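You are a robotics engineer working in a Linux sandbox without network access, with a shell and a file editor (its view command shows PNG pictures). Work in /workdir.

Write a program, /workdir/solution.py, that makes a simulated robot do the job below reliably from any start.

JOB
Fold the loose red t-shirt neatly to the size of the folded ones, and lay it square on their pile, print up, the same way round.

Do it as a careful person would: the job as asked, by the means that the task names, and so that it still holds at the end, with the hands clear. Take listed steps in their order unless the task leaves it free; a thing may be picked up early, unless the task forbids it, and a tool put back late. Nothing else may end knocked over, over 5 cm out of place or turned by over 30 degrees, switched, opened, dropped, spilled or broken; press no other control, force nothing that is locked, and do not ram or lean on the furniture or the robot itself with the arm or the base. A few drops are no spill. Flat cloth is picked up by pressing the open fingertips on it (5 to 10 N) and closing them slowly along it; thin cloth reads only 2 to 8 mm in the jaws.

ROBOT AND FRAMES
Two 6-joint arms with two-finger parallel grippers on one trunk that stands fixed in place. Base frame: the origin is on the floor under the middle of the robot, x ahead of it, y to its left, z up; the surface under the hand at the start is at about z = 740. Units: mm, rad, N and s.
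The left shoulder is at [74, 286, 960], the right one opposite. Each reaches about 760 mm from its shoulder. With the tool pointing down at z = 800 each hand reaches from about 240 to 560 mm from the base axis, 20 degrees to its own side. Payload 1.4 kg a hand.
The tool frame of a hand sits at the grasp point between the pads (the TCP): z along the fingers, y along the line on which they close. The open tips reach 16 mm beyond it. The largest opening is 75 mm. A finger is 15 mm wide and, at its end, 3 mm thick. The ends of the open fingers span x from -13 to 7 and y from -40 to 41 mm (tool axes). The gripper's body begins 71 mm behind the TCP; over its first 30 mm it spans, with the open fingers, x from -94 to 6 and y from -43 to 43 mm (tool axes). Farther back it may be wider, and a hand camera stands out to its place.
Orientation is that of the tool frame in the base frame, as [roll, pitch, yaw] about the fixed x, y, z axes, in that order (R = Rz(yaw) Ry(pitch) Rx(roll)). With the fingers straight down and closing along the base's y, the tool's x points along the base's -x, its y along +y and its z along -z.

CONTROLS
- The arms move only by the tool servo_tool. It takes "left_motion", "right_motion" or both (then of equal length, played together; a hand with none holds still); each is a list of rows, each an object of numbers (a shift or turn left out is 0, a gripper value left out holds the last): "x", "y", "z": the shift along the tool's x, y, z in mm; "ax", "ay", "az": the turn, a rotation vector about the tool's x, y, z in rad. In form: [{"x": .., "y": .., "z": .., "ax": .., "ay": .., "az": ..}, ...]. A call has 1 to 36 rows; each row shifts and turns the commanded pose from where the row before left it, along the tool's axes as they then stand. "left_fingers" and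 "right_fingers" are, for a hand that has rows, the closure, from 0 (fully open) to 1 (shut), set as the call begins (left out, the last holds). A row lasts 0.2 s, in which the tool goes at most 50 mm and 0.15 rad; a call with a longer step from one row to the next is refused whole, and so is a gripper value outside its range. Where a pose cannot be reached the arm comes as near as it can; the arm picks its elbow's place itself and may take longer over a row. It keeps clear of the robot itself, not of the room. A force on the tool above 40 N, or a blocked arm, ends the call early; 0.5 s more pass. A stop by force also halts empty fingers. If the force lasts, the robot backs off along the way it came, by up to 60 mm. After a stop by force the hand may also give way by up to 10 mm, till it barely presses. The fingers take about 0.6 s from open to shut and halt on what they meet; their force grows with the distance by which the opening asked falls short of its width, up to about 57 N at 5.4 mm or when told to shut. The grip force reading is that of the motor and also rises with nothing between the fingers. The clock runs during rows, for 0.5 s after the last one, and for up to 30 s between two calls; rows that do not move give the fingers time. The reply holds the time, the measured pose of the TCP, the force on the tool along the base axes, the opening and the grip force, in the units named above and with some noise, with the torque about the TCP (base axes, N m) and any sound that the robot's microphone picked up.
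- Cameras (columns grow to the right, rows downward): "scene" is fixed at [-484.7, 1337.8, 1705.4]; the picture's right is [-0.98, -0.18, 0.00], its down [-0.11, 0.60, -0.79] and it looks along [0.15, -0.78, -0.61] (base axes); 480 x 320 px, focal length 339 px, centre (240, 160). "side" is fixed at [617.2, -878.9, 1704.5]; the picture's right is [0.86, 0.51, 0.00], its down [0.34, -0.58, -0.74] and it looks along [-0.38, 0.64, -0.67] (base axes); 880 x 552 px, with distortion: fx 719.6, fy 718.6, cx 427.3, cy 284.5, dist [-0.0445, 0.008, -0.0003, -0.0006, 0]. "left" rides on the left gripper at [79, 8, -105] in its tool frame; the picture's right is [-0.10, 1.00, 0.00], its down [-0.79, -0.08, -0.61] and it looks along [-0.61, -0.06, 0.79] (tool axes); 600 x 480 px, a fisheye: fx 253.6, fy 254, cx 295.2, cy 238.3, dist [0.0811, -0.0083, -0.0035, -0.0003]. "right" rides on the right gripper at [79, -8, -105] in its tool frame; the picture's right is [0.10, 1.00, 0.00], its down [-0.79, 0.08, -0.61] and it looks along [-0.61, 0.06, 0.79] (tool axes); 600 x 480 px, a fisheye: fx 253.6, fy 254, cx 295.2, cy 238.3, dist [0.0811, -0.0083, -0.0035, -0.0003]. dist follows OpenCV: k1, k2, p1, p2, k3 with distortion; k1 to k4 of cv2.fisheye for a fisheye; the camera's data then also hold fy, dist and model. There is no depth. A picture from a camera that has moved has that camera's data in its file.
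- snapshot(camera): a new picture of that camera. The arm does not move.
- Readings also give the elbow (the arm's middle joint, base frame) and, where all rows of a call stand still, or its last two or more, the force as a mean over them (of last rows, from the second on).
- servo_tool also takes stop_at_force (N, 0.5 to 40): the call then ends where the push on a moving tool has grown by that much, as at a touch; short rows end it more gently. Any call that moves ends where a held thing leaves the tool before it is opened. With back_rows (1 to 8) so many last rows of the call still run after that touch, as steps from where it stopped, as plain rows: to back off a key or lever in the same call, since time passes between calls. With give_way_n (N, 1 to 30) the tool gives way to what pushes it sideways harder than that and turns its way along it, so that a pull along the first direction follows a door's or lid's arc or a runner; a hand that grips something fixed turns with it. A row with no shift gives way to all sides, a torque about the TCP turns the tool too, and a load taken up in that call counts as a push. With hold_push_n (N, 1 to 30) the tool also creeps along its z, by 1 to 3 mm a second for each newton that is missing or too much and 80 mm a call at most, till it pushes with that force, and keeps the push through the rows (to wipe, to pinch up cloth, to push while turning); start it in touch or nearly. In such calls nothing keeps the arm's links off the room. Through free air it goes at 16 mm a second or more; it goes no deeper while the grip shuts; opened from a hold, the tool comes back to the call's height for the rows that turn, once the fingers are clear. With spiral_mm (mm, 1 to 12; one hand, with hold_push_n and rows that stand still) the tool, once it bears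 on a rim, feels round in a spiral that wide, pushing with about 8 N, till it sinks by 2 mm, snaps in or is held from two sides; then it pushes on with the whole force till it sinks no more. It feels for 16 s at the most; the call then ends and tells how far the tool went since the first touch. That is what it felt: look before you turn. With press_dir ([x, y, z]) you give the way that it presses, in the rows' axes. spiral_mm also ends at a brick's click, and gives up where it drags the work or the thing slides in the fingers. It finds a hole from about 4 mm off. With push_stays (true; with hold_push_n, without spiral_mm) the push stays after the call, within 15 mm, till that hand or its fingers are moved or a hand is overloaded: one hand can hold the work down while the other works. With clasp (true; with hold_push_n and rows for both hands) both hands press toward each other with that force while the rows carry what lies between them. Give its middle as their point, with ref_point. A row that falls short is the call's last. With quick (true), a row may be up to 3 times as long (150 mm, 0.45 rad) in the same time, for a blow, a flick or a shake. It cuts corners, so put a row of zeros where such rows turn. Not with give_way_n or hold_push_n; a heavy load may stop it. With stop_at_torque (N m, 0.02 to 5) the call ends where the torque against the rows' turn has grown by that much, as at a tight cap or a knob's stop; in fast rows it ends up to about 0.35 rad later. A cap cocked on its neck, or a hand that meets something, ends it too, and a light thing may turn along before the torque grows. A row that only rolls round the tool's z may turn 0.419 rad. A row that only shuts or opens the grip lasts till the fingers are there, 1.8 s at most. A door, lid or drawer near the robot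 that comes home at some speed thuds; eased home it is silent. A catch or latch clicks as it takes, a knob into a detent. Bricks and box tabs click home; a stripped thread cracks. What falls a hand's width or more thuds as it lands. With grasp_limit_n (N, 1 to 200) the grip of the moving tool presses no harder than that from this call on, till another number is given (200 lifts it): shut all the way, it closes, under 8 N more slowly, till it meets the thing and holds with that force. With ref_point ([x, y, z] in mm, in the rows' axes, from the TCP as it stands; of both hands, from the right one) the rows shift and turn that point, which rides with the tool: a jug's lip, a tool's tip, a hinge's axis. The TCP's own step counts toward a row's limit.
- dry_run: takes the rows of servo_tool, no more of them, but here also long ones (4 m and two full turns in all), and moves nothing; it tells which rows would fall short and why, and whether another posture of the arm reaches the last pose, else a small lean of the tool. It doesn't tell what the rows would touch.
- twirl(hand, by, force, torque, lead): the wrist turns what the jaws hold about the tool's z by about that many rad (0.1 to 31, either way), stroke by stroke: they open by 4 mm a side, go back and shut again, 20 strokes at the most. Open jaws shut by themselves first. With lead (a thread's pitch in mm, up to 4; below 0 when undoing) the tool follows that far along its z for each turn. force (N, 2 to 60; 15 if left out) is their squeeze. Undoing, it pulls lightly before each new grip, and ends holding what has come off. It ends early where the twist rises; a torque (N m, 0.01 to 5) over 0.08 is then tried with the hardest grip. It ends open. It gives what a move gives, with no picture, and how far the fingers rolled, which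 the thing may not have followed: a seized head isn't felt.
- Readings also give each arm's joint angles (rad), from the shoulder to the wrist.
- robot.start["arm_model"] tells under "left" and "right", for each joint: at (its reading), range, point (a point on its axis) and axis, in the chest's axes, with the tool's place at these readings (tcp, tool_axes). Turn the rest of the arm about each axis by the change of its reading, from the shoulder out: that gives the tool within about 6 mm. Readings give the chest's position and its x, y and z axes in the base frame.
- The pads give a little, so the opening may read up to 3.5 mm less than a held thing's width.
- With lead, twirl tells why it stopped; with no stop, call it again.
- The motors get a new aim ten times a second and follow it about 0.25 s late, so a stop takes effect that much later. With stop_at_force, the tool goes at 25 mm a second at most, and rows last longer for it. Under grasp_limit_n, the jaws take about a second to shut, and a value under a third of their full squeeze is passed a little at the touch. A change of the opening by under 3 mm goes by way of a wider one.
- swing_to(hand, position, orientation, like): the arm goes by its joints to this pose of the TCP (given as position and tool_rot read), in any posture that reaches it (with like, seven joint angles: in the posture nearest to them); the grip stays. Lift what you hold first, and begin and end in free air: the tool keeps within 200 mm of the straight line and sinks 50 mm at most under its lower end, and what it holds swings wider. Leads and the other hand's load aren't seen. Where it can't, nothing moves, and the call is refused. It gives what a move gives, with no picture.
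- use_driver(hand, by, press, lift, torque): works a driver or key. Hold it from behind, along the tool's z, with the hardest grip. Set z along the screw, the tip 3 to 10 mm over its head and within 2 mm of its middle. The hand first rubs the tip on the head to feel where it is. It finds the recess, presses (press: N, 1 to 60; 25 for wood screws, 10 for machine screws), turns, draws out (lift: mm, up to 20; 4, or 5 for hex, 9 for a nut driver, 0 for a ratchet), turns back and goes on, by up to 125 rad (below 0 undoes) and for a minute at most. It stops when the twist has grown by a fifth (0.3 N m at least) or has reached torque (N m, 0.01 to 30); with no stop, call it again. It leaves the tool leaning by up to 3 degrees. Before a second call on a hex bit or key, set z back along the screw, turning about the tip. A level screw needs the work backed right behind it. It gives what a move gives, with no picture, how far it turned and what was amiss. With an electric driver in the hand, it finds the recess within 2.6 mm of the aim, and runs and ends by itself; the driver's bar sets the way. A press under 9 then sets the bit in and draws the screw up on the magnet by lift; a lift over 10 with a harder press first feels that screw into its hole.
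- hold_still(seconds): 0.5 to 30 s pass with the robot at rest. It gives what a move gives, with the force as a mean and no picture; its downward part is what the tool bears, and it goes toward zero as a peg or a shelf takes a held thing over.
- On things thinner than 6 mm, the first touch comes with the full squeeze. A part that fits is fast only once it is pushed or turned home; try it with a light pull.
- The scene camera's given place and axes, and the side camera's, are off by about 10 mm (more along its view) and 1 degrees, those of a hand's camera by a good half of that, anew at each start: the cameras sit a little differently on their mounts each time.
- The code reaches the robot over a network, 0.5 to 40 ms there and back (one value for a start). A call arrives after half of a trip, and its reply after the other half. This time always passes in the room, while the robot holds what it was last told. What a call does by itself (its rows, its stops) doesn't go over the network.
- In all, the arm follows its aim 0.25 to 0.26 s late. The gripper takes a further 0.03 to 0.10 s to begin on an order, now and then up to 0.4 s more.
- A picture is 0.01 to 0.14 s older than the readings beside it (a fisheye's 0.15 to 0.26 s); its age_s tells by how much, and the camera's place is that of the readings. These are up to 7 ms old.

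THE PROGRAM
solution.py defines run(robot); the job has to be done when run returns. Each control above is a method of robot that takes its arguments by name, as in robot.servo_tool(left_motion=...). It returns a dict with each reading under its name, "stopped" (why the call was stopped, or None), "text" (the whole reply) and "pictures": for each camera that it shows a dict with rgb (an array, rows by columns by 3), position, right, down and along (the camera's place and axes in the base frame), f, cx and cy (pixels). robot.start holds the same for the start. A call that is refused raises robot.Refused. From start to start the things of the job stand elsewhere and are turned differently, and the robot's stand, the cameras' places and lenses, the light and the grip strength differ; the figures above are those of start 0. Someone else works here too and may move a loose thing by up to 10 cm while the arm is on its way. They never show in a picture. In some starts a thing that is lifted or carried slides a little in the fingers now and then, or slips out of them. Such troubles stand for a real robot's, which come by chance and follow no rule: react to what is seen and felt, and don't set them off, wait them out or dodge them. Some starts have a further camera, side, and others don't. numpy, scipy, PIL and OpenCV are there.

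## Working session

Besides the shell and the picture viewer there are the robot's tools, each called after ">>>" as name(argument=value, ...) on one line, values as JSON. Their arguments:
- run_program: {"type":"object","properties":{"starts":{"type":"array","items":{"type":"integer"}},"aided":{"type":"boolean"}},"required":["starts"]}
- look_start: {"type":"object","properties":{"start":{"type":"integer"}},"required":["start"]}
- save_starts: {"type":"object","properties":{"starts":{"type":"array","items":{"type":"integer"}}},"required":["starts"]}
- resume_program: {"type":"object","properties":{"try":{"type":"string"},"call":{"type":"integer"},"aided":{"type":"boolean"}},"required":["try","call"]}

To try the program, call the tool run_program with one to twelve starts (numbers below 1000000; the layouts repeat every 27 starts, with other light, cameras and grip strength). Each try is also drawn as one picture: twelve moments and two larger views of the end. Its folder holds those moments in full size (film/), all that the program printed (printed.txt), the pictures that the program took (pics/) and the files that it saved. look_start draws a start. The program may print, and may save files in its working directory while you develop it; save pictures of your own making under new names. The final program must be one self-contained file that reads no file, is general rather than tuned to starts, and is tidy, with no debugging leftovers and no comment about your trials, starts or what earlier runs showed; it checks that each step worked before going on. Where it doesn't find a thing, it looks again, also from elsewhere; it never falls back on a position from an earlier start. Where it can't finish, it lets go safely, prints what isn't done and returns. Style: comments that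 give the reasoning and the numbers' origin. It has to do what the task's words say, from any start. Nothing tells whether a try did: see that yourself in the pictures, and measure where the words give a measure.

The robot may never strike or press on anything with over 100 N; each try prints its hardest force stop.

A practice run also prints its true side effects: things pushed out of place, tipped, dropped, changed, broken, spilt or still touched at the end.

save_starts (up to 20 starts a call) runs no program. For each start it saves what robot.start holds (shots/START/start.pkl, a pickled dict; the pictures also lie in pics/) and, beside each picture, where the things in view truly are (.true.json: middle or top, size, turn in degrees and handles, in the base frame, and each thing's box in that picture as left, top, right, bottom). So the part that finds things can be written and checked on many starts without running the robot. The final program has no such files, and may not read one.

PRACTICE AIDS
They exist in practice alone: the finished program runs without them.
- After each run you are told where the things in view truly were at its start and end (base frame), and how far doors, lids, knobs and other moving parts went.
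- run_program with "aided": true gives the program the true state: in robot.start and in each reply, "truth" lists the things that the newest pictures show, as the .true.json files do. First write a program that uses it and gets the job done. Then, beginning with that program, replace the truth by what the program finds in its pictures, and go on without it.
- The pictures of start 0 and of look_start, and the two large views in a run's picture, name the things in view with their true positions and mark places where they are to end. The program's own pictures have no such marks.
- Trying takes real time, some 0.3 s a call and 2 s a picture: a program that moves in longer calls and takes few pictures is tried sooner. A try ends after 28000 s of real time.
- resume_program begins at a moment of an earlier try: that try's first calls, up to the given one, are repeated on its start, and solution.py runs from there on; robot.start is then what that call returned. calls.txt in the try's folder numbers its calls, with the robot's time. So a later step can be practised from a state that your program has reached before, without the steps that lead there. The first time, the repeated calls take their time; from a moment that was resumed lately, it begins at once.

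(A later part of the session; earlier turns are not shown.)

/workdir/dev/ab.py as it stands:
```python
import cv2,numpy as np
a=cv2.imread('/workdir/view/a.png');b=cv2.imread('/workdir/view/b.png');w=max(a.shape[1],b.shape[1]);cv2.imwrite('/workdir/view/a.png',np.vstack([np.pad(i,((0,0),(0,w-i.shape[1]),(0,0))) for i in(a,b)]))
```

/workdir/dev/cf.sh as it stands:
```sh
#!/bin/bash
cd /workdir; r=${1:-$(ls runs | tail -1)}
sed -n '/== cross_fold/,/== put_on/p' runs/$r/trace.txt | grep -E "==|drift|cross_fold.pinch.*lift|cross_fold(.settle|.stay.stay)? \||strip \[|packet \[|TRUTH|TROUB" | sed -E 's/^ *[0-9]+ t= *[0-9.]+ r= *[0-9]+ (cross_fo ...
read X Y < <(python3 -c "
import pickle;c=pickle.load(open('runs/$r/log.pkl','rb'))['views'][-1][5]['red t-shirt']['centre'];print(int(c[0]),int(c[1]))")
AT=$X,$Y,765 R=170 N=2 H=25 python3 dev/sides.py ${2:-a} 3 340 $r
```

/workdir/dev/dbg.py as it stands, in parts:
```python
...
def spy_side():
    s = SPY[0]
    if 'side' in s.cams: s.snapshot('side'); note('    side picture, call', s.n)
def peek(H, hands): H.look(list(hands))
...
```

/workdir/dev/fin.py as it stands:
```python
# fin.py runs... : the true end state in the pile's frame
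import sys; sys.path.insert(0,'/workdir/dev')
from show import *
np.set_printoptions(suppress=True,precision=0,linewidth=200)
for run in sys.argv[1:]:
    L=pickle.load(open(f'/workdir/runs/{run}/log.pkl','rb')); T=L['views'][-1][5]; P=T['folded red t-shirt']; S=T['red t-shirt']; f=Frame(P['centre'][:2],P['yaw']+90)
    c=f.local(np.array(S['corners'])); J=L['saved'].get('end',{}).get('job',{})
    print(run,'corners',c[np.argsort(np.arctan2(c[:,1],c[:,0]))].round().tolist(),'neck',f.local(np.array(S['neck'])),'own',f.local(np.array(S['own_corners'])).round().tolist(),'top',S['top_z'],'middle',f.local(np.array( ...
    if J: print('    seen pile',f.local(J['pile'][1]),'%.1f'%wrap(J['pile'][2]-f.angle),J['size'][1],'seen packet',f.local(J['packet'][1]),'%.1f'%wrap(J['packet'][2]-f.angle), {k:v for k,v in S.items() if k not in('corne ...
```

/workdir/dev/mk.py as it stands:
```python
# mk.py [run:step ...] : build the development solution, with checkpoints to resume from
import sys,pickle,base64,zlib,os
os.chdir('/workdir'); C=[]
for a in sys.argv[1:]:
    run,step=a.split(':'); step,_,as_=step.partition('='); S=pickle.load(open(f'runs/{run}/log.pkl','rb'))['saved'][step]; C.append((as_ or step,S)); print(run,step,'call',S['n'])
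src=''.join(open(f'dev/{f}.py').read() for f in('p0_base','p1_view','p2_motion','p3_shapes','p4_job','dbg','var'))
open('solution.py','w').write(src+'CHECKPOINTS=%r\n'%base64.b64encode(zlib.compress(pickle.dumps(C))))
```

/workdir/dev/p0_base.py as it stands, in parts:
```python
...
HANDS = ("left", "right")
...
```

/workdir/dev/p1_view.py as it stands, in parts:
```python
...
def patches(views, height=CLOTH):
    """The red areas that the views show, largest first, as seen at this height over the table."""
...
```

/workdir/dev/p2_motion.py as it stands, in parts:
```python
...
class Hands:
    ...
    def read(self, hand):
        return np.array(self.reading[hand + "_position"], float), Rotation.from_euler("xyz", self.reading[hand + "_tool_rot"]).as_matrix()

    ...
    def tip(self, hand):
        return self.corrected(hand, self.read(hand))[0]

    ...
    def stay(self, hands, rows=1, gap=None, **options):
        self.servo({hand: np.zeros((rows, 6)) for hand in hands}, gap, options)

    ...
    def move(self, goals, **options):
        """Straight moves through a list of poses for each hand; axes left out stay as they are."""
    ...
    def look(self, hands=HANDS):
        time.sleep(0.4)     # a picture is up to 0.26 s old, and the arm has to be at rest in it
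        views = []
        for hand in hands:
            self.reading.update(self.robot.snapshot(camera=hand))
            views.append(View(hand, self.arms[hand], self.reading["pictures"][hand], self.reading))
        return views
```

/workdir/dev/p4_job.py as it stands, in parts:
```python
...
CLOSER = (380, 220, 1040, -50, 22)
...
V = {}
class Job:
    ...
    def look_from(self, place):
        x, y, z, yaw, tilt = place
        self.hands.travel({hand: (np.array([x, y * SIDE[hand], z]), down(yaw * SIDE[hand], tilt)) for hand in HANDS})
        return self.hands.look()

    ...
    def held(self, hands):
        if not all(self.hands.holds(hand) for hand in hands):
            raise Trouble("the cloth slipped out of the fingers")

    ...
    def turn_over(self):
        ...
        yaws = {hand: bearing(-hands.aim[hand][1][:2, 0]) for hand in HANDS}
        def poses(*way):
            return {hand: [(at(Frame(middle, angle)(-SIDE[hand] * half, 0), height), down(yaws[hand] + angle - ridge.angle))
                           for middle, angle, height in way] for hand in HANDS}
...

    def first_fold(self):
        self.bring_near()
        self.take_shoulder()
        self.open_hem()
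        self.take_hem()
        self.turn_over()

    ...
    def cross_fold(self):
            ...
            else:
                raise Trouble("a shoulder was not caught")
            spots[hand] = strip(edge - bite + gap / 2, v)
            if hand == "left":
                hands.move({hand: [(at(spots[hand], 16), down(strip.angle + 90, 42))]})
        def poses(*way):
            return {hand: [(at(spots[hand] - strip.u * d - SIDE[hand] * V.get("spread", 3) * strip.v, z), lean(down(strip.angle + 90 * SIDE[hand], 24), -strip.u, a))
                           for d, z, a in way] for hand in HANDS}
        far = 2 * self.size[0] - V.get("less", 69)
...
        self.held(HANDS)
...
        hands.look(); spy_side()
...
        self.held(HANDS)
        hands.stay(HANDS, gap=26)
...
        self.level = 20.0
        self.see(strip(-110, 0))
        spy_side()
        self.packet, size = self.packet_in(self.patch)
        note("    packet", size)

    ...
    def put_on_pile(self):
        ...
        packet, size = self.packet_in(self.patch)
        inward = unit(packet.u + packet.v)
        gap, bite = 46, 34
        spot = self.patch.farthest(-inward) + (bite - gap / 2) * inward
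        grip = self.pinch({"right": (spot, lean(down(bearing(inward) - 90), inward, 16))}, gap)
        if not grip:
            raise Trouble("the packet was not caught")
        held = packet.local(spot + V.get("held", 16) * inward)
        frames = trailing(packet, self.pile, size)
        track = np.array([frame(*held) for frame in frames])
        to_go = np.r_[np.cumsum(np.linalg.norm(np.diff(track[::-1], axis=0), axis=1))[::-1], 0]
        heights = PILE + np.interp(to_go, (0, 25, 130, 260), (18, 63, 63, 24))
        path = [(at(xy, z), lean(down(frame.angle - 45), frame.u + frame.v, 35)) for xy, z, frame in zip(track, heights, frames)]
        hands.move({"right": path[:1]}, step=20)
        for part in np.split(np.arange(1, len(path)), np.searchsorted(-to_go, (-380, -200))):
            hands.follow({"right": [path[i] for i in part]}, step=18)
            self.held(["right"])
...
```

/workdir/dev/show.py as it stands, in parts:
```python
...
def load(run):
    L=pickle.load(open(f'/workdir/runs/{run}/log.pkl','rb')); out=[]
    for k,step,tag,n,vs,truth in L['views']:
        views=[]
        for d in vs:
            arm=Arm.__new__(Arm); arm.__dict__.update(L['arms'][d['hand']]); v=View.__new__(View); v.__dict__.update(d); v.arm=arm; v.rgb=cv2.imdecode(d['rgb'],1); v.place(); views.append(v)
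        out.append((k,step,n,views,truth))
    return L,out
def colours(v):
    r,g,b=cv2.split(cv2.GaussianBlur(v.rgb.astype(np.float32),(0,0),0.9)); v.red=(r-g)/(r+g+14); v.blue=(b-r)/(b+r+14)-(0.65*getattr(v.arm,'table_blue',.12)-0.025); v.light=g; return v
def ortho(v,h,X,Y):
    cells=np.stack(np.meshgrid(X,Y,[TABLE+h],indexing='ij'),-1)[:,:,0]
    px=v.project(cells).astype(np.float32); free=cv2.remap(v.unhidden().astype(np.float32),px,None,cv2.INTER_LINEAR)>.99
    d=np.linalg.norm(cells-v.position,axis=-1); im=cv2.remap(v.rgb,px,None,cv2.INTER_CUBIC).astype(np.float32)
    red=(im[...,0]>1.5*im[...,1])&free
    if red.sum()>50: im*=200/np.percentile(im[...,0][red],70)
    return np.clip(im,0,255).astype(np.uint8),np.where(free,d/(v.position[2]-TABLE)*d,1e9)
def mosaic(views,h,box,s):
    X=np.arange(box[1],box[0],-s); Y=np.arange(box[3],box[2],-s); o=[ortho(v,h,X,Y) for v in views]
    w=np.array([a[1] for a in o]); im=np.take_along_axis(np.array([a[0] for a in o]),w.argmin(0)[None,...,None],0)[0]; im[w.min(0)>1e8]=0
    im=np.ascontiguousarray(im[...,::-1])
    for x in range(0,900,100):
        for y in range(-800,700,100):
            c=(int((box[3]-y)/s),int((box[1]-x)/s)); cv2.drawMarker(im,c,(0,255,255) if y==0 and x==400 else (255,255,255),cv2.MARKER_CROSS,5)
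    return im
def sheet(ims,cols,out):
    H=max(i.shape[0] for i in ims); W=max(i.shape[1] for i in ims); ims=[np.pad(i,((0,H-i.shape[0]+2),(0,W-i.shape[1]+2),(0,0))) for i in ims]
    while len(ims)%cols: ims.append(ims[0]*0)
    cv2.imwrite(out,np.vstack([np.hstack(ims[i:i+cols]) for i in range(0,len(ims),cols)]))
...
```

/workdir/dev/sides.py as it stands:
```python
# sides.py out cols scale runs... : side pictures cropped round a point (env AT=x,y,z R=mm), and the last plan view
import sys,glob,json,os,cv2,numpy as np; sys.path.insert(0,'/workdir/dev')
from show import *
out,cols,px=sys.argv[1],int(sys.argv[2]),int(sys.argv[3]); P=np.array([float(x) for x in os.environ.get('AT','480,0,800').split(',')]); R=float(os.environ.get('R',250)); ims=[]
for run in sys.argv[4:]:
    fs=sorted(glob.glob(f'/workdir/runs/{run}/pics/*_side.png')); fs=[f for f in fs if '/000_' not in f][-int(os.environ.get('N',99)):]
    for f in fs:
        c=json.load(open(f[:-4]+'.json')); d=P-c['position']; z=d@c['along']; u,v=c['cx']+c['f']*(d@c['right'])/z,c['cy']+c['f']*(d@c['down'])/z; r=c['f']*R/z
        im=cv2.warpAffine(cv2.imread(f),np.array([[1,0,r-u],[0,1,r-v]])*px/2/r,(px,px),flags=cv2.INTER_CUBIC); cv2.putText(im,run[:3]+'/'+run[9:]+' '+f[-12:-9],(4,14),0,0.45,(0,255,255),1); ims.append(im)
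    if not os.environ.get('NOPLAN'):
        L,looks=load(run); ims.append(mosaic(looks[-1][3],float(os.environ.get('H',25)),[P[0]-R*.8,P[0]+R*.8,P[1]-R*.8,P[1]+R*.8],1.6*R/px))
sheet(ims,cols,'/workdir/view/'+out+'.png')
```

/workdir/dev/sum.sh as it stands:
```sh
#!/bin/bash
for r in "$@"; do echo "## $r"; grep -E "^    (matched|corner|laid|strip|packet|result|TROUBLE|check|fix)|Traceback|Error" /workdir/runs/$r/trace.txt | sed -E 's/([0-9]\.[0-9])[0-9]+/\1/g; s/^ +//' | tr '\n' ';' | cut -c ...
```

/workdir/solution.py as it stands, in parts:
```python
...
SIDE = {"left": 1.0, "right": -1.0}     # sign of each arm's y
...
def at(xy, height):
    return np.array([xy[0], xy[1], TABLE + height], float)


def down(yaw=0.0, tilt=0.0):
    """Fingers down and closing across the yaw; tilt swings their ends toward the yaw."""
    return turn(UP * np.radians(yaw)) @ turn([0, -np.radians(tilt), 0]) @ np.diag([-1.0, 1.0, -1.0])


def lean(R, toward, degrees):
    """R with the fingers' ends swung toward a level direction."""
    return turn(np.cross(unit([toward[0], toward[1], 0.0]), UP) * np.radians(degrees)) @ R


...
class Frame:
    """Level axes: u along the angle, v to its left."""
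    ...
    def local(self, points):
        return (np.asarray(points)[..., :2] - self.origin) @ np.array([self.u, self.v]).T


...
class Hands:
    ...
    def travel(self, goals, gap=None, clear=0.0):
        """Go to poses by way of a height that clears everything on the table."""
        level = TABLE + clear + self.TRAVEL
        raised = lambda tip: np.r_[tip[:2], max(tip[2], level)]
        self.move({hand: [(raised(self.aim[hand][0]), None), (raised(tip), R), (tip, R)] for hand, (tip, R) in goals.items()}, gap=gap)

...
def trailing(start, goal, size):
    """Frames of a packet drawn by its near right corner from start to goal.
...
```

View /workdir/view/a.png

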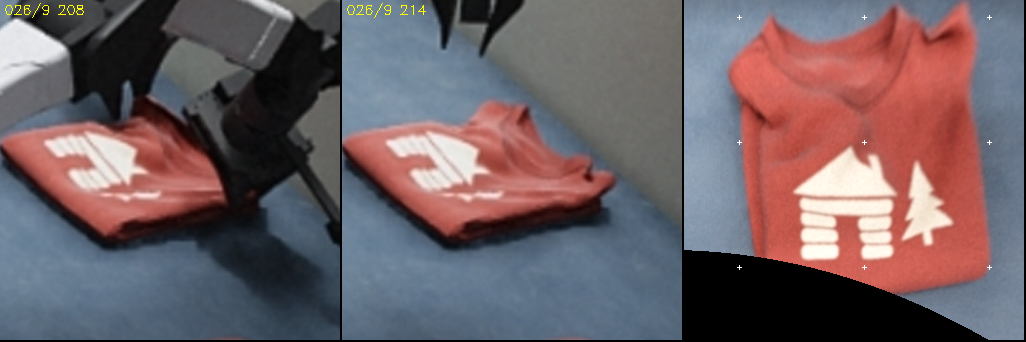

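```bash
cd /workdir; for r in 025_start9 025_start21 022_start37; do grep -A60 "== second_fold" runs/$r/trace.txt | grep TRUTH | sed -E "s/\('corners.*//; s/\.0//g" | head -2;  grep -A90 "== cross_fold" runs/$r/trace.txt | grep TRUTH | sed -E "s/\('corners.*//; s/\.0//g" | head -1; done; grep TRUTH runs/026_start9/trace.txt | head -1 | sed -E "s/\('corners.*//; s/\.0//g"
python3 - <<'E'
p='/workdir/dev/p4_job.py'; s=open(p).read()
a=s.index("        hands.move(poses((5, 45, 5)), step=30)"); b=s.index("        self.level = 20.0")
s=s[:a]+'''        h = V.get("high", 70)
        hands.move(poses((5, 40, 5)), step=30)
        self.held(HANDS)
        hands.move(poses((75, h, -10), (0.58 * far, h, -20)), step=30)
        hands.look(); spy_side()
        ends = poses((far - 60, h - 8, -15), (far, V.get("low", 32), -15))
        hands.move({hand: ends[hand][:1] for hand in HANDS}, step=30)
        lag = {hand: hands.aim[hand][0] - hands.tip(hand) for hand in HANDS}
        hands.move({hand: [(ends[hand][1][0] + lag[hand], ends[hand][1][1])] for hand in HANDS}, step=25)
        self.held(HANDS)
        hands.stay(HANDS, gap=26)
        hands.move({hand: [(hands.aim[hand][0] + np.r_[-V.get("stroke", 35) * strip.u, 2], None)] for hand in HANDS}, step=12)
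'''+s[b:]
s=s.replace('V.get("spread", 6)','V.get("spread", 3)')
open(p,'w').write(s)
E
python3 dev/mk.py 025_start9:cross_fold=turn_strip
```

```text
    TRUTH ('own_corners', [[487, 204, 754], [551, 211, 754], [468, -130, 747], [562, -127, 753]]) ('neck', [509, -215, 742]) ('top_z', 762) 
    TRUTH ('own_corners', [[656, 36, 752], [665, -19, 747], [608, 50, 763], [568, 41, 755]]) ('neck', [676, 28, 747]) ('top_z', 783) 
    TRUTH ('own_corners', [[480, 264, 760], [563, 274, 752], [469, -68, 748], [556, -69, 757]]) ('neck', [516, -154, 742]) ('top_z', 766) 
    TRUTH ('own_corners', [[642, 121, 750], [660, 48, 748], [596, 119, 772], [548, 117, 748]]) ('neck', [656, 94, 757]) ('top_z', 787) 
    TRUTH ('own_corners', [[642, 121, 750], [660, 48, 748], [596, 119, 772], [548, 117, 748]]) ('neck', [656, 94, 757]) ('top_z', 787) 
    TRUTH ('own_corners', [[502, 163, 747], [559, 194, 745], [469, -129, 745], [565, -108, 752]]) ('neck', [534, -232, 742]) ('top_z', 782) 
    TRUTH ('own_corners', [[623, 30, 746], [647, -36, 744], [563, 51, 759], [557, -14, 745]]) ('neck', [659, 7, 743]) ('top_z', 794) 
    TRUTH ('own_corners', [[671, 31, 753], [679, -29, 755], [337, 51, 747], [336, -45, 753]]) ('neck', [250, 9, 742]) ('top_z', 763) 
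025_start9 cross_fold call 141
```

>>> resume_program(try="025_start9", call=141, aided=true)

```text
start 9: the program ran to its end; ended at 209 s after 50 calls; force stops 0; side effects: none; picture: runs/027_start9/film.png
truly, at the start (base frame, mm): red t-shirt middle [398.0, 57.0, 744.0], its own corners (two of the hem, then the upper outer ends) [[195.0, 236.0, 756.0], [374.0, -41.0, 749.0], [510.0, -187.0, 743.0], [464.0, 102.0, 749.0]], the middle of its top edge [592.0, 68.0, 742.0], 82% lying open; red tape gun middle [356.0, 435.0, 769.0], turned 0.0 degrees; folded red t-shirt middle [426.0, -397.0, 771.0], turned -85.0 degrees; folded red t-shirt middle [439.0, -389.0, 750.0], turned -88.0 degrees
truly, at the end (base frame, mm): red t-shirt middle [582.0, 7.0, 752.0], its own corners (two of the hem, then the upper outer ends) [[660.0, 37.0, 750.0], [673.0, -17.0, 748.0], [624.0, 44.0, 763.0], [630.0, -36.0, 748.0]], the middle of its top edge [682.0, 15.0, 745.0], 27% lying open; folded red t-shirt middle [426.0, -397.0, 771.0], turned -85.0 degrees; folded red t-shirt middle [439.0, -389.0, 750.0], turned -88.0 degrees
```

```bash
cd /workdir; sed -i 's/N=2 H=25 python3 dev\/sides.py ${2:-a} 3 340/N=3 H=25 python3 dev\/sides.py ${2:-a} 4 320/' dev/cf.sh; dev/cf.sh; r=$(ls runs | tail -1); k=$(python3 -c "
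import pickle;V=pickle.load(open('runs/$r/log.pkl','rb'))['views'];print(V[-5][0],V[-4][0],sep='|')"); RAW=1 CROP=100,60,500,360 python3 dev/show.py b 4 1.25 "cross_fold ($k)\$" $r; python3 dev/ab.py
```

```text
== cross_fold after call 154
    strip [438.3 191.3]
    drift left [266.8  76.9] [-5.  -4.3]
pinch.pinch.lift_off | l n1 [267  75   8] F[ 0 -1  0] g3.8 
| l n6 [265  76  17] F[1 0 1] g3.8 
    drift right [276.8 -80.6] [-9.3 18. ]
pinch.pinch.lift_off | r n1 [270 -65  11] F[ 0  1 -1] g5.2 
| l n3 [266  78  38] F[ 0  0 -1] g3.8 | r n3 [282 -78  41] F[0 2 0] g5.2 
| l n8 [471  87  73] F[-3  0  0] g3.7 | r n8 [484 -74  76] F[-2  0  0] g5.2 
| l n4 [558  87  65] F[-2 -1 -1] g3.8 | r n4 [569 -70  74] F[-3  0  1] g5.2 
| l n5 [630  89  32] F[-3  1  0] g3.7 | r n5 [639 -69  32] F[-3  0  1] g5.0 
stay.stay | l n1 [631  91  33] F[-2  0  0] g25.7 | r n1 [641 -70  33] F[-2  0  1] g26.2 
| l n3 [664  96  32] F[0 0 0] g25.7 | r n3 [676 -73  30] F[-4  0  1] g26.2 
    packet [225.9 203.3]
    TRUTH ('own_corners', [[660.0, 37.0, 750.0], [673.0, -17.0, 748.0], [624.0, 44.0, 763.0], [630.0, -36.0, 748.0]]) ('neck', [682.0, 15.0, 745.0]) ('top_z', 781.0) ('corners', [[471.0, 86.0, 753.0], [493.0, -89.0, 744.0], [684.0, -82.0, 773.0], [671.0, 99.0, 772.0]])
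```

View /workdir/view/a.png

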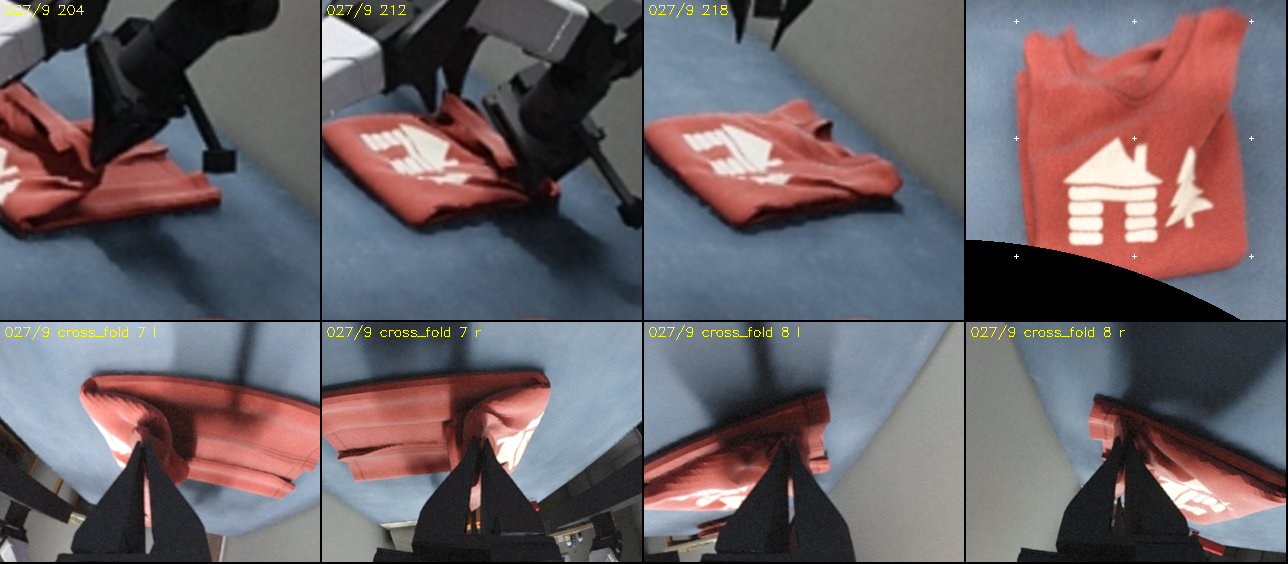

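```bash
cd /workdir; python3 - <<'E'
p='/workdir/dev/p4_job.py'; s=open(p).read()
a=s.index("        def poses(*way):\n            return {hand: [(at(spots[hand] - strip.u * d"); b=s.index("        h = V.get(\"high\"")
s=s[:a]+'''        far = 2 * self.size[0] - V.get("less", 69)
        middle = strip.local((spots["left"] + spots["right"]) / 2)[0]
        def poses(*way):
            def pose(hand, gone, height, swing):
                u, v = strip.local(spots[hand])
                xy = strip(middle - gone + (u - middle) * (1 - 2 * gone / far), v - SIDE[hand] * V.get("spread", 3))
                return at(xy, height), lean(down(strip.angle + 90 * SIDE[hand], 24), -strip.u, swing)
            return {hand: [pose(hand, *point) for point in way] for hand in HANDS}
'''+s[b:]
s=s.replace('''        hands.move(poses((75, h, -10), (0.58 * far, h, -20)), step=30)
        hands.look(); spy_side()
        ends = poses((far - 60, h - 8, -15), (far, V.get("low", 32), -15))
        hands.move({hand: ends[hand][:1] for hand in HANDS}, step=30)
''','''        hands.move(poses((75, h, -10), (0.58 * far, h, -20), (far - 60, 62, -15)), step=30)
        ends = poses((far, V.get("low", 30), -15))
''').replace("ends[hand][1][0] + lag[hand], ends[hand][1][1]","ends[hand][0][0] + lag[hand], ends[hand][0][1]")
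s=s.replace('''np.r_[-V.get("stroke", 35) * strip.u, 2], None)] for hand in HANDS}, step=12)
        self.level = 20.0''','''np.r_[-V.get("stroke", 30) * strip.u, -V.get("sink", 14)], None)] for hand in HANDS}, step=12)
        self.level = 20.0''')
s=s.replace('frames = trailing(packet, self.pile, size)','frames = trailing(packet, Frame(self.pile(2, 0), self.pile.angle - V.get("under", 4)), size)')
open(p,'w').write(s)
E
cat > dev/var.py <<'E'
PEEK = True; UNTIL = 'put_on_pile'
VARIANTS = {20: dict(high=70, sink=14), 16: dict(high=82, sink=14), 23: dict(high=70, sink=22, stroke=22)}
_cf = Job.cross_fold
def cross_fold(self):
    _cf(self); self.hands.travel({"left": (at(self.packet.origin + [-70, 30], 250), down(-10, 10))}); self.hands.look(["left"]); self.look_from(CLOSER)
Job.cross_fold = cross_fold
E
python3 dev/mk.py; python3 -c "import ast;ast.parse(open('/workdir/solution.py').read())"
```

```text
(no output)
```

>>> run_program(starts=[20,16,23], aided=true)

```text
start 20: the program ran to its end; ended at 222 s after 199 calls; force stops 0; side effects: none; picture: runs/028_start20/film.png
truly, at the start (base frame, mm): red t-shirt middle [452.0, 50.0, 744.0], its own corners (two of the hem, then the upper outer ends) [[267.0, 249.0, 756.0], [418.0, -45.0, 750.0], [539.0, -204.0, 743.0], [522.0, 88.0, 749.0]], the middle of its top edge [645.0, 42.0, 742.0], 82% lying open; red tape gun middle [405.0, 435.0, 769.0], turned 0.0 degrees; folded red t-shirt middle [513.0, -401.0, 771.0], turned -90.0 degrees; folded red t-shirt middle [523.0, -398.0, 750.0], turned -93.0 degrees
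truly, at the end (base frame, mm): red t-shirt middle [511.0, -416.0, 791.0], its own corners (two of the hem, then the upper outer ends) [[631.0, -395.0, 769.0], [602.0, -464.0, 797.0], [574.0, -394.0, 790.0], [483.0, -418.0, 789.0]], the middle of its top edge [602.0, -430.0, 785.0], 28% lying open; folded red t-shirt middle [483.0, -427.0, 771.0], turned -100.0 degrees; folded red t-shirt middle [517.0, -406.0, 750.0], turned -95.0 degrees; red tape gun middle [405.0, 435.0, 769.0], turned 0.0 degrees
truly, parts that move: brown carton right top flap turns from 90 (shut) to 0 (open) degrees: -0 at the start, -0 to -0 on the way, -0 at the end; brown carton right wall turns from 90 (shut) to 0 (open) degrees: 2 at the start, 2 to 2 on the way, 2 at the end; brown carton back wall turns from 90 (shut) to 0 (open) degrees: 178 at the start, 178 to 178 on the way, 178 at the end; brown carton back top flap turns from 90 (shut) to 0 (open) degrees: 0 at the start, 0 to 0 on the way, 0 at the end; brown carton back bottom flap turns from 90 (shut) to 0 (open) degrees: 0 at the start, 0 to 0 on the way, 0 at the end

start 16: the program ran to its end; ended at 218 s after 199 calls; force stops 0; side effects: none; picture: runs/028_start16/film.png
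truly, at the start (base frame, mm): red t-shirt middle [491.0, 146.0, 744.0], its own corners (two of the hem, then the upper outer ends) [[356.0, 381.0, 756.0], [437.0, 61.0, 750.0], [520.0, -120.0, 743.0], [568.0, 168.0, 749.0]], the middle of its top edge [678.0, 95.0, 742.0], 82% lying open; red tape gun middle [405.0, 535.0, 769.0], turned 0.0 degrees; folded red t-shirt middle [427.0, -305.0, 771.0], turned -96.0 degrees; folded red t-shirt middle [437.0, -308.0, 750.0], turned -99.0 degrees
truly, at the end (base frame, mm): red t-shirt middle [422.0, -313.0, 792.0], its own corners (two of the hem, then the upper outer ends) [[537.0, -289.0, 792.0], [511.0, -355.0, 796.0], [479.0, -286.0, 794.0], [439.0, -343.0, 788.0]], the middle of its top edge [518.0, -337.0, 791.0], 29% lying open; folded red t-shirt middle [427.0, -305.0, 771.0], turned -96.0 degrees; folded red t-shirt middle [437.0, -308.0, 750.0], turned -99.0 degrees; red tape gun middle [405.0, 535.0, 769.0], turned 0.0 degrees
truly, parts that move: brown carton right bottom flap turns from 90 (shut) to 0 (open) degrees: -0 at the start, -0 to -0 on the way, -0 at the end

start 23: the program ran to its end; ended at 50 s after 62 calls; force stops 0; side effects: none; picture: runs/028_start23/film.png
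truly, at the start (base frame, mm): red t-shirt middle [576.0, -101.0, 744.0], its own corners (two of the hem, then the upper outer ends) [[400.0, 106.0, 756.0], [539.0, -194.0, 749.0], [653.0, -357.0, 743.0], [648.0, -65.0, 749.0]], the middle of its top edge [769.0, -117.0, 742.0], 81% lying open; folded red t-shirt middle [412.0, -532.0, 771.0], turned -85.0 degrees; folded red t-shirt middle [424.0, -524.0, 750.0], turned -88.0 degrees; red tape gun middle [456.0, 335.0, 769.0], turned 0.0 degrees
truly, at the end (base frame, mm): red t-shirt middle [576.0, -101.0, 744.0], its own corners (two of the hem, then the upper outer ends) [[400.0, 106.0, 756.0], [539.0, -194.0, 749.0], [653.0, -357.0, 743.0], [648.0, -65.0, 749.0]], the middle of its top edge [769.0, -117.0, 742.0], 81% lying open; red tape gun middle [456.0, 335.0, 769.0], turned 0.0 degrees; brown carton back top flap middle [518.0, 550.0, 751.0], turned to 0.0 degrees (shut 90.0, open 0.0); brown carton back wall middle [437.0, 550.0, 751.0], turned to 178.0 degrees (shut 90.0, open 0.0); brown carton right bottom flap middle [360.0, 515.0, 744.0], turned to -0.0 degrees (shut 90.0, open 0.0); brown carton back bottom flap middle [356.0, 550.0, 751.0], turned to 0.0 degrees (shut 90.0, open 0.0); carton leaflet middle [741.0, 620.0, 873.0], turned -90.0 degrees
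truly, parts that move: brown carton right bottom flap turns from 90 (shut) to 0 (open) degrees: -0 at the start, -0 to -0 on the way, -0 at the end; brown carton right wall turns from 90 (shut) to 0 (open) degrees: 2 at the start, 2 to 2 on the way, 2 at the end; brown carton back bottom flap turns from 90 (shut) to 0 (open) degrees: 0 at the start, 0 to 0 on the way, 0 at the end; brown carton back wall turns from 90 (shut) to 0 (open) degrees: 178 at the start, 178 to 178 on the way, 178 at the end; brown carton right top flap turns from 90 (shut) to 0 (open) degrees: -0 at the start, -0 to -0 on the way, -0 at the end; brown carton back top flap turns from 90 (shut) to 0 (open) degrees: 0 at the start, 0 to 0 on the way, 0 at the end
survey a move was cut short: out of reach
survey a move was cut short: out of reach
survey a move was cut short: out of reach
survey on.py", line 545, in travel
    self.move({hand: [(raised(self.aim[hand][0]), None), (raised(tip), R), (tip, R)] for hand, (tip, R) in goals.items()}, gap=gap)
    ~~~~~~~~~^^^^^^^^^^^^^^^^^^^^^^^^^^^^^^^^^^^^^^^^^^^^^^^^^^^^^^^^^^^^^^^^^^^^^^^^^^^^^^^^^^^^^^^^^^^^^^^^^^^^^^^^^^^^^^^^^^^^^^
  File "solution.py", line 539, in move
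    self.follow(paths, **options)
    ~~~~~~~~~~~^^^^^^^^^^^^^^^^^^
  File "solution.py", line 526, in follow
    self.servo(rows, gap, options)
    ~~~~~~~~~~^^^^^^^^^^^^^^^^^^^^
  File "solution.py", line 490, in servo
    raise Trouble("a move was cut short: %s" % (self.reading["stopped"] or "out of reach"))
<run_path>.Trouble: a move was cut short: out of reach
```

```bash
cd /workdir; dev/sum.sh 028_start20 028_start16; python3 dev/fin.py 028_start20 028_start16; grep -h -B2 "out of reach" runs/028_start23/trace.txt | cut -c1-330 | head -12; cat > dev/row.sh <<'E'
#!/bin/bash
# row.sh runs... : per run: laid out, strip, packet from above, packet from the side, end from above, end from the side
cd /workdir; python3 - "$@" <<'P'
import sys,glob,json; sys.path.insert(0,'/workdir/dev')
from show import *
px=213; ims=[]
def plan_(l,c,R,h): return mosaic(l[3],h,[c[0]-R,c[0]+R,c[1]-R,c[1]+R],2*R/px)[:px,:px]
def side(run,n,P,R):
    fs=[f for f in sorted(glob.glob(f'/workdir/runs/{run}/pics/*_side.png')) if '/000_' not in f]
    calls=[int(l.split()[-1]) for l in open(f'/workdir/runs/{run}/trace.txt') if 'side picture' in l]
    fs=[f for f,c in zip(fs,calls) if c<=n]
    if not fs: return np.zeros((px,px,3),np.uint8)
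    f=fs[-1]; c=json.load(open(f[:-4]+'.json')); d=np.array(P)-c['position']; z=d@c['along']; u,v=c['cx']+c['f']*(d@c['right'])/z,c['cy']+c['f']*(d@c['down'])/z; r=c['f']*R/z
    return cv2.warpAffine(cv2.imread(f),np.array([[1,0,r-u],[0,1,r-v]])*px/2/r,(px,px),flags=cv2.INTER_CUBIC)
for run in sys.argv[1:]:
    L,looks=load(run); row=[]
    for step,R,h,i in (('first_fold',250,6,-1),('second_fold',250,12,-1),('cross_fold',150,25,-2),('put_on_pile',150,65,-1)):
        ls=[l for l in looks if l[1]==step]
        if len(ls)<2: row+=[np.zeros((px,px,3),np.uint8)]*(1+(R==150)); continue
        l=ls[i]
        if step=='cross_fold' and len(l[3])>1: l=ls[-1]
        if step=='cross_fold': l=([x for x in ls if len(x[3])==1 and x[3][0].position[2]>1000] or [l])[-1]
        c=l[4]['red t-shirt']['centre'] if 'red t-shirt' in l[4] else None
        if c is None:
            p=max(patches([colours(v) for v in l[3]],h),key=lambda p:p.area); c=[*p.centre,740+h]
        row.append(plan_(l,c,R,h))
        if R==150: row.append(side(run,l[2]+3,c,165))
    cv2.putText(row[0],run[:3]+'/'+run[9:],(4,14),0,0.45,(0,255,255),1); ims+=row
sheet(ims,6,'/workdir/view/a.png')
P
E
chmod +x dev/row.sh; dev/row.sh 028_start20 028_start16 025_start9 025_start21
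```

```text
## 028_start20
matched 591.0;matched right 621.0;matched right 621.0;corner 105.9;corner 8.8;laid 639.0 half 191.7;matched 639.0 neck 106.1 skew 3.1;strip [439.5 200.2];strip [435.6 198.7];packet [219.7 211.6];result [-11.3 -14. ] -8.9 [240.3 206.9] [215.6 183.7];

take_shoulder r3.6 ;take_hem l3.2 ;second_fold l2.4 r1.6 ;cross_fold l3.2 ;cross_fold r4.0 ;put_on_pile r6.4 ;
## 028_start16
matched 624.0;matched right 621.0;matched right 621.0;corner 104.2;corner 9.3;laid 696.0 half 188.6;matched 696.0 neck 102.7 skew 3.0;strip [439.2 198. ];strip [439.1 197.4];packet [222.3 207.9];result [  1.5 -12.1] -4.9 [218.8 210. ] [215.7 182.1];

take_shoulder r3.5 ;take_hem l3.1 ;second_fold l2.3 r2.0 ;cross_fold l3.5 ;cross_fold r3.9 ;put_on_pile r6.2 ;
028_start20 corners [[-58.0, -74.0], [133.0, -73.0], [140.0, 108.0], [-74.0, 108.0]] neck [118.  18.] own [[140.0, 57.0], [124.0, -16.0], [84.0, 48.0], [-2.0, 9.0]] top 814.0 middle [26. 16.]
    seen pile [23. 27.] 8.8 [216. 184.] seen packet [14. 12.] -0.2 {'lies_open': 0.28}
028_start16 corners [[-108.0, -86.0], [79.0, -126.0], [115.0, 80.0], [-93.0, 96.0]] neck [ 94. -22.] own [[108.0, 27.0], [89.0, -41.0], [50.0, 24.0], [16.0, -37.0]] top 816.0 middle [-4. -8.]
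    seen pile [-5. -0.] -1.8 [216. 182.] seen packet [ -4. -12.] -6.8 {'lies_open': 0.29}
 28 t= 24.6 r=  64 survey.look_from.travel | l n3 [339 291 345] off[4 1 0] F[1 0 0] g74.9 | r n3 [ 338 -289  343] off[ 3  1 -2] F[0 0 2] g74.9 
 31 t= 33.3 r=  80 survey.find_pile.look_down.travel | r n22 [505 308 265] off[ 3 -3 10] F[-2 -3  0] g74.9 
 33 t= 35.6 r=  85 survey.find_pile.look_down.travel | r n36 [506 314 252] off[-24  17   0] F[ 0  0 -1] g74.9  right hand out of reach, approached as far as the arm can: row 6 (row 6: the arm can't take that pose from this posture; short by 3.0 mm and 0.122 rad)
    TROUBLE a move was cut short: out of reach
--
    side picture, call 41
 42 t= 40.4 r= 103 let_go | l n1 [340 311 345] off[ 5 -1  1] F[1 1 1] g30.0 
 43 t= 41.1 r= 104 let_go | r n12 [504 311 271] off[-14   4  25] F[0 0 1] g30.0  right hand out of reach, approached as far as the arm can: row 1 (row 1: the arm can't take that pose from this posture; short by 2.0 mm and 0.122 rad)
 44 t= 41.9 r= 106 survey.look_from.travel | l n36 [340 311 345] off[ 4 20  0] F[1 0 1] g30.0 | r n36 [504 310 272] off[144 547 -63] F[0 0 0] g30.0  right hand out of reach, approached as far as the arm can: row 1 (row 1: the arm can't take that pose from this posture; short by 2.0 mm and 0.122 rad)
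    TROUBLE a move was cut short: out of reach
--
    side picture, call 52
```

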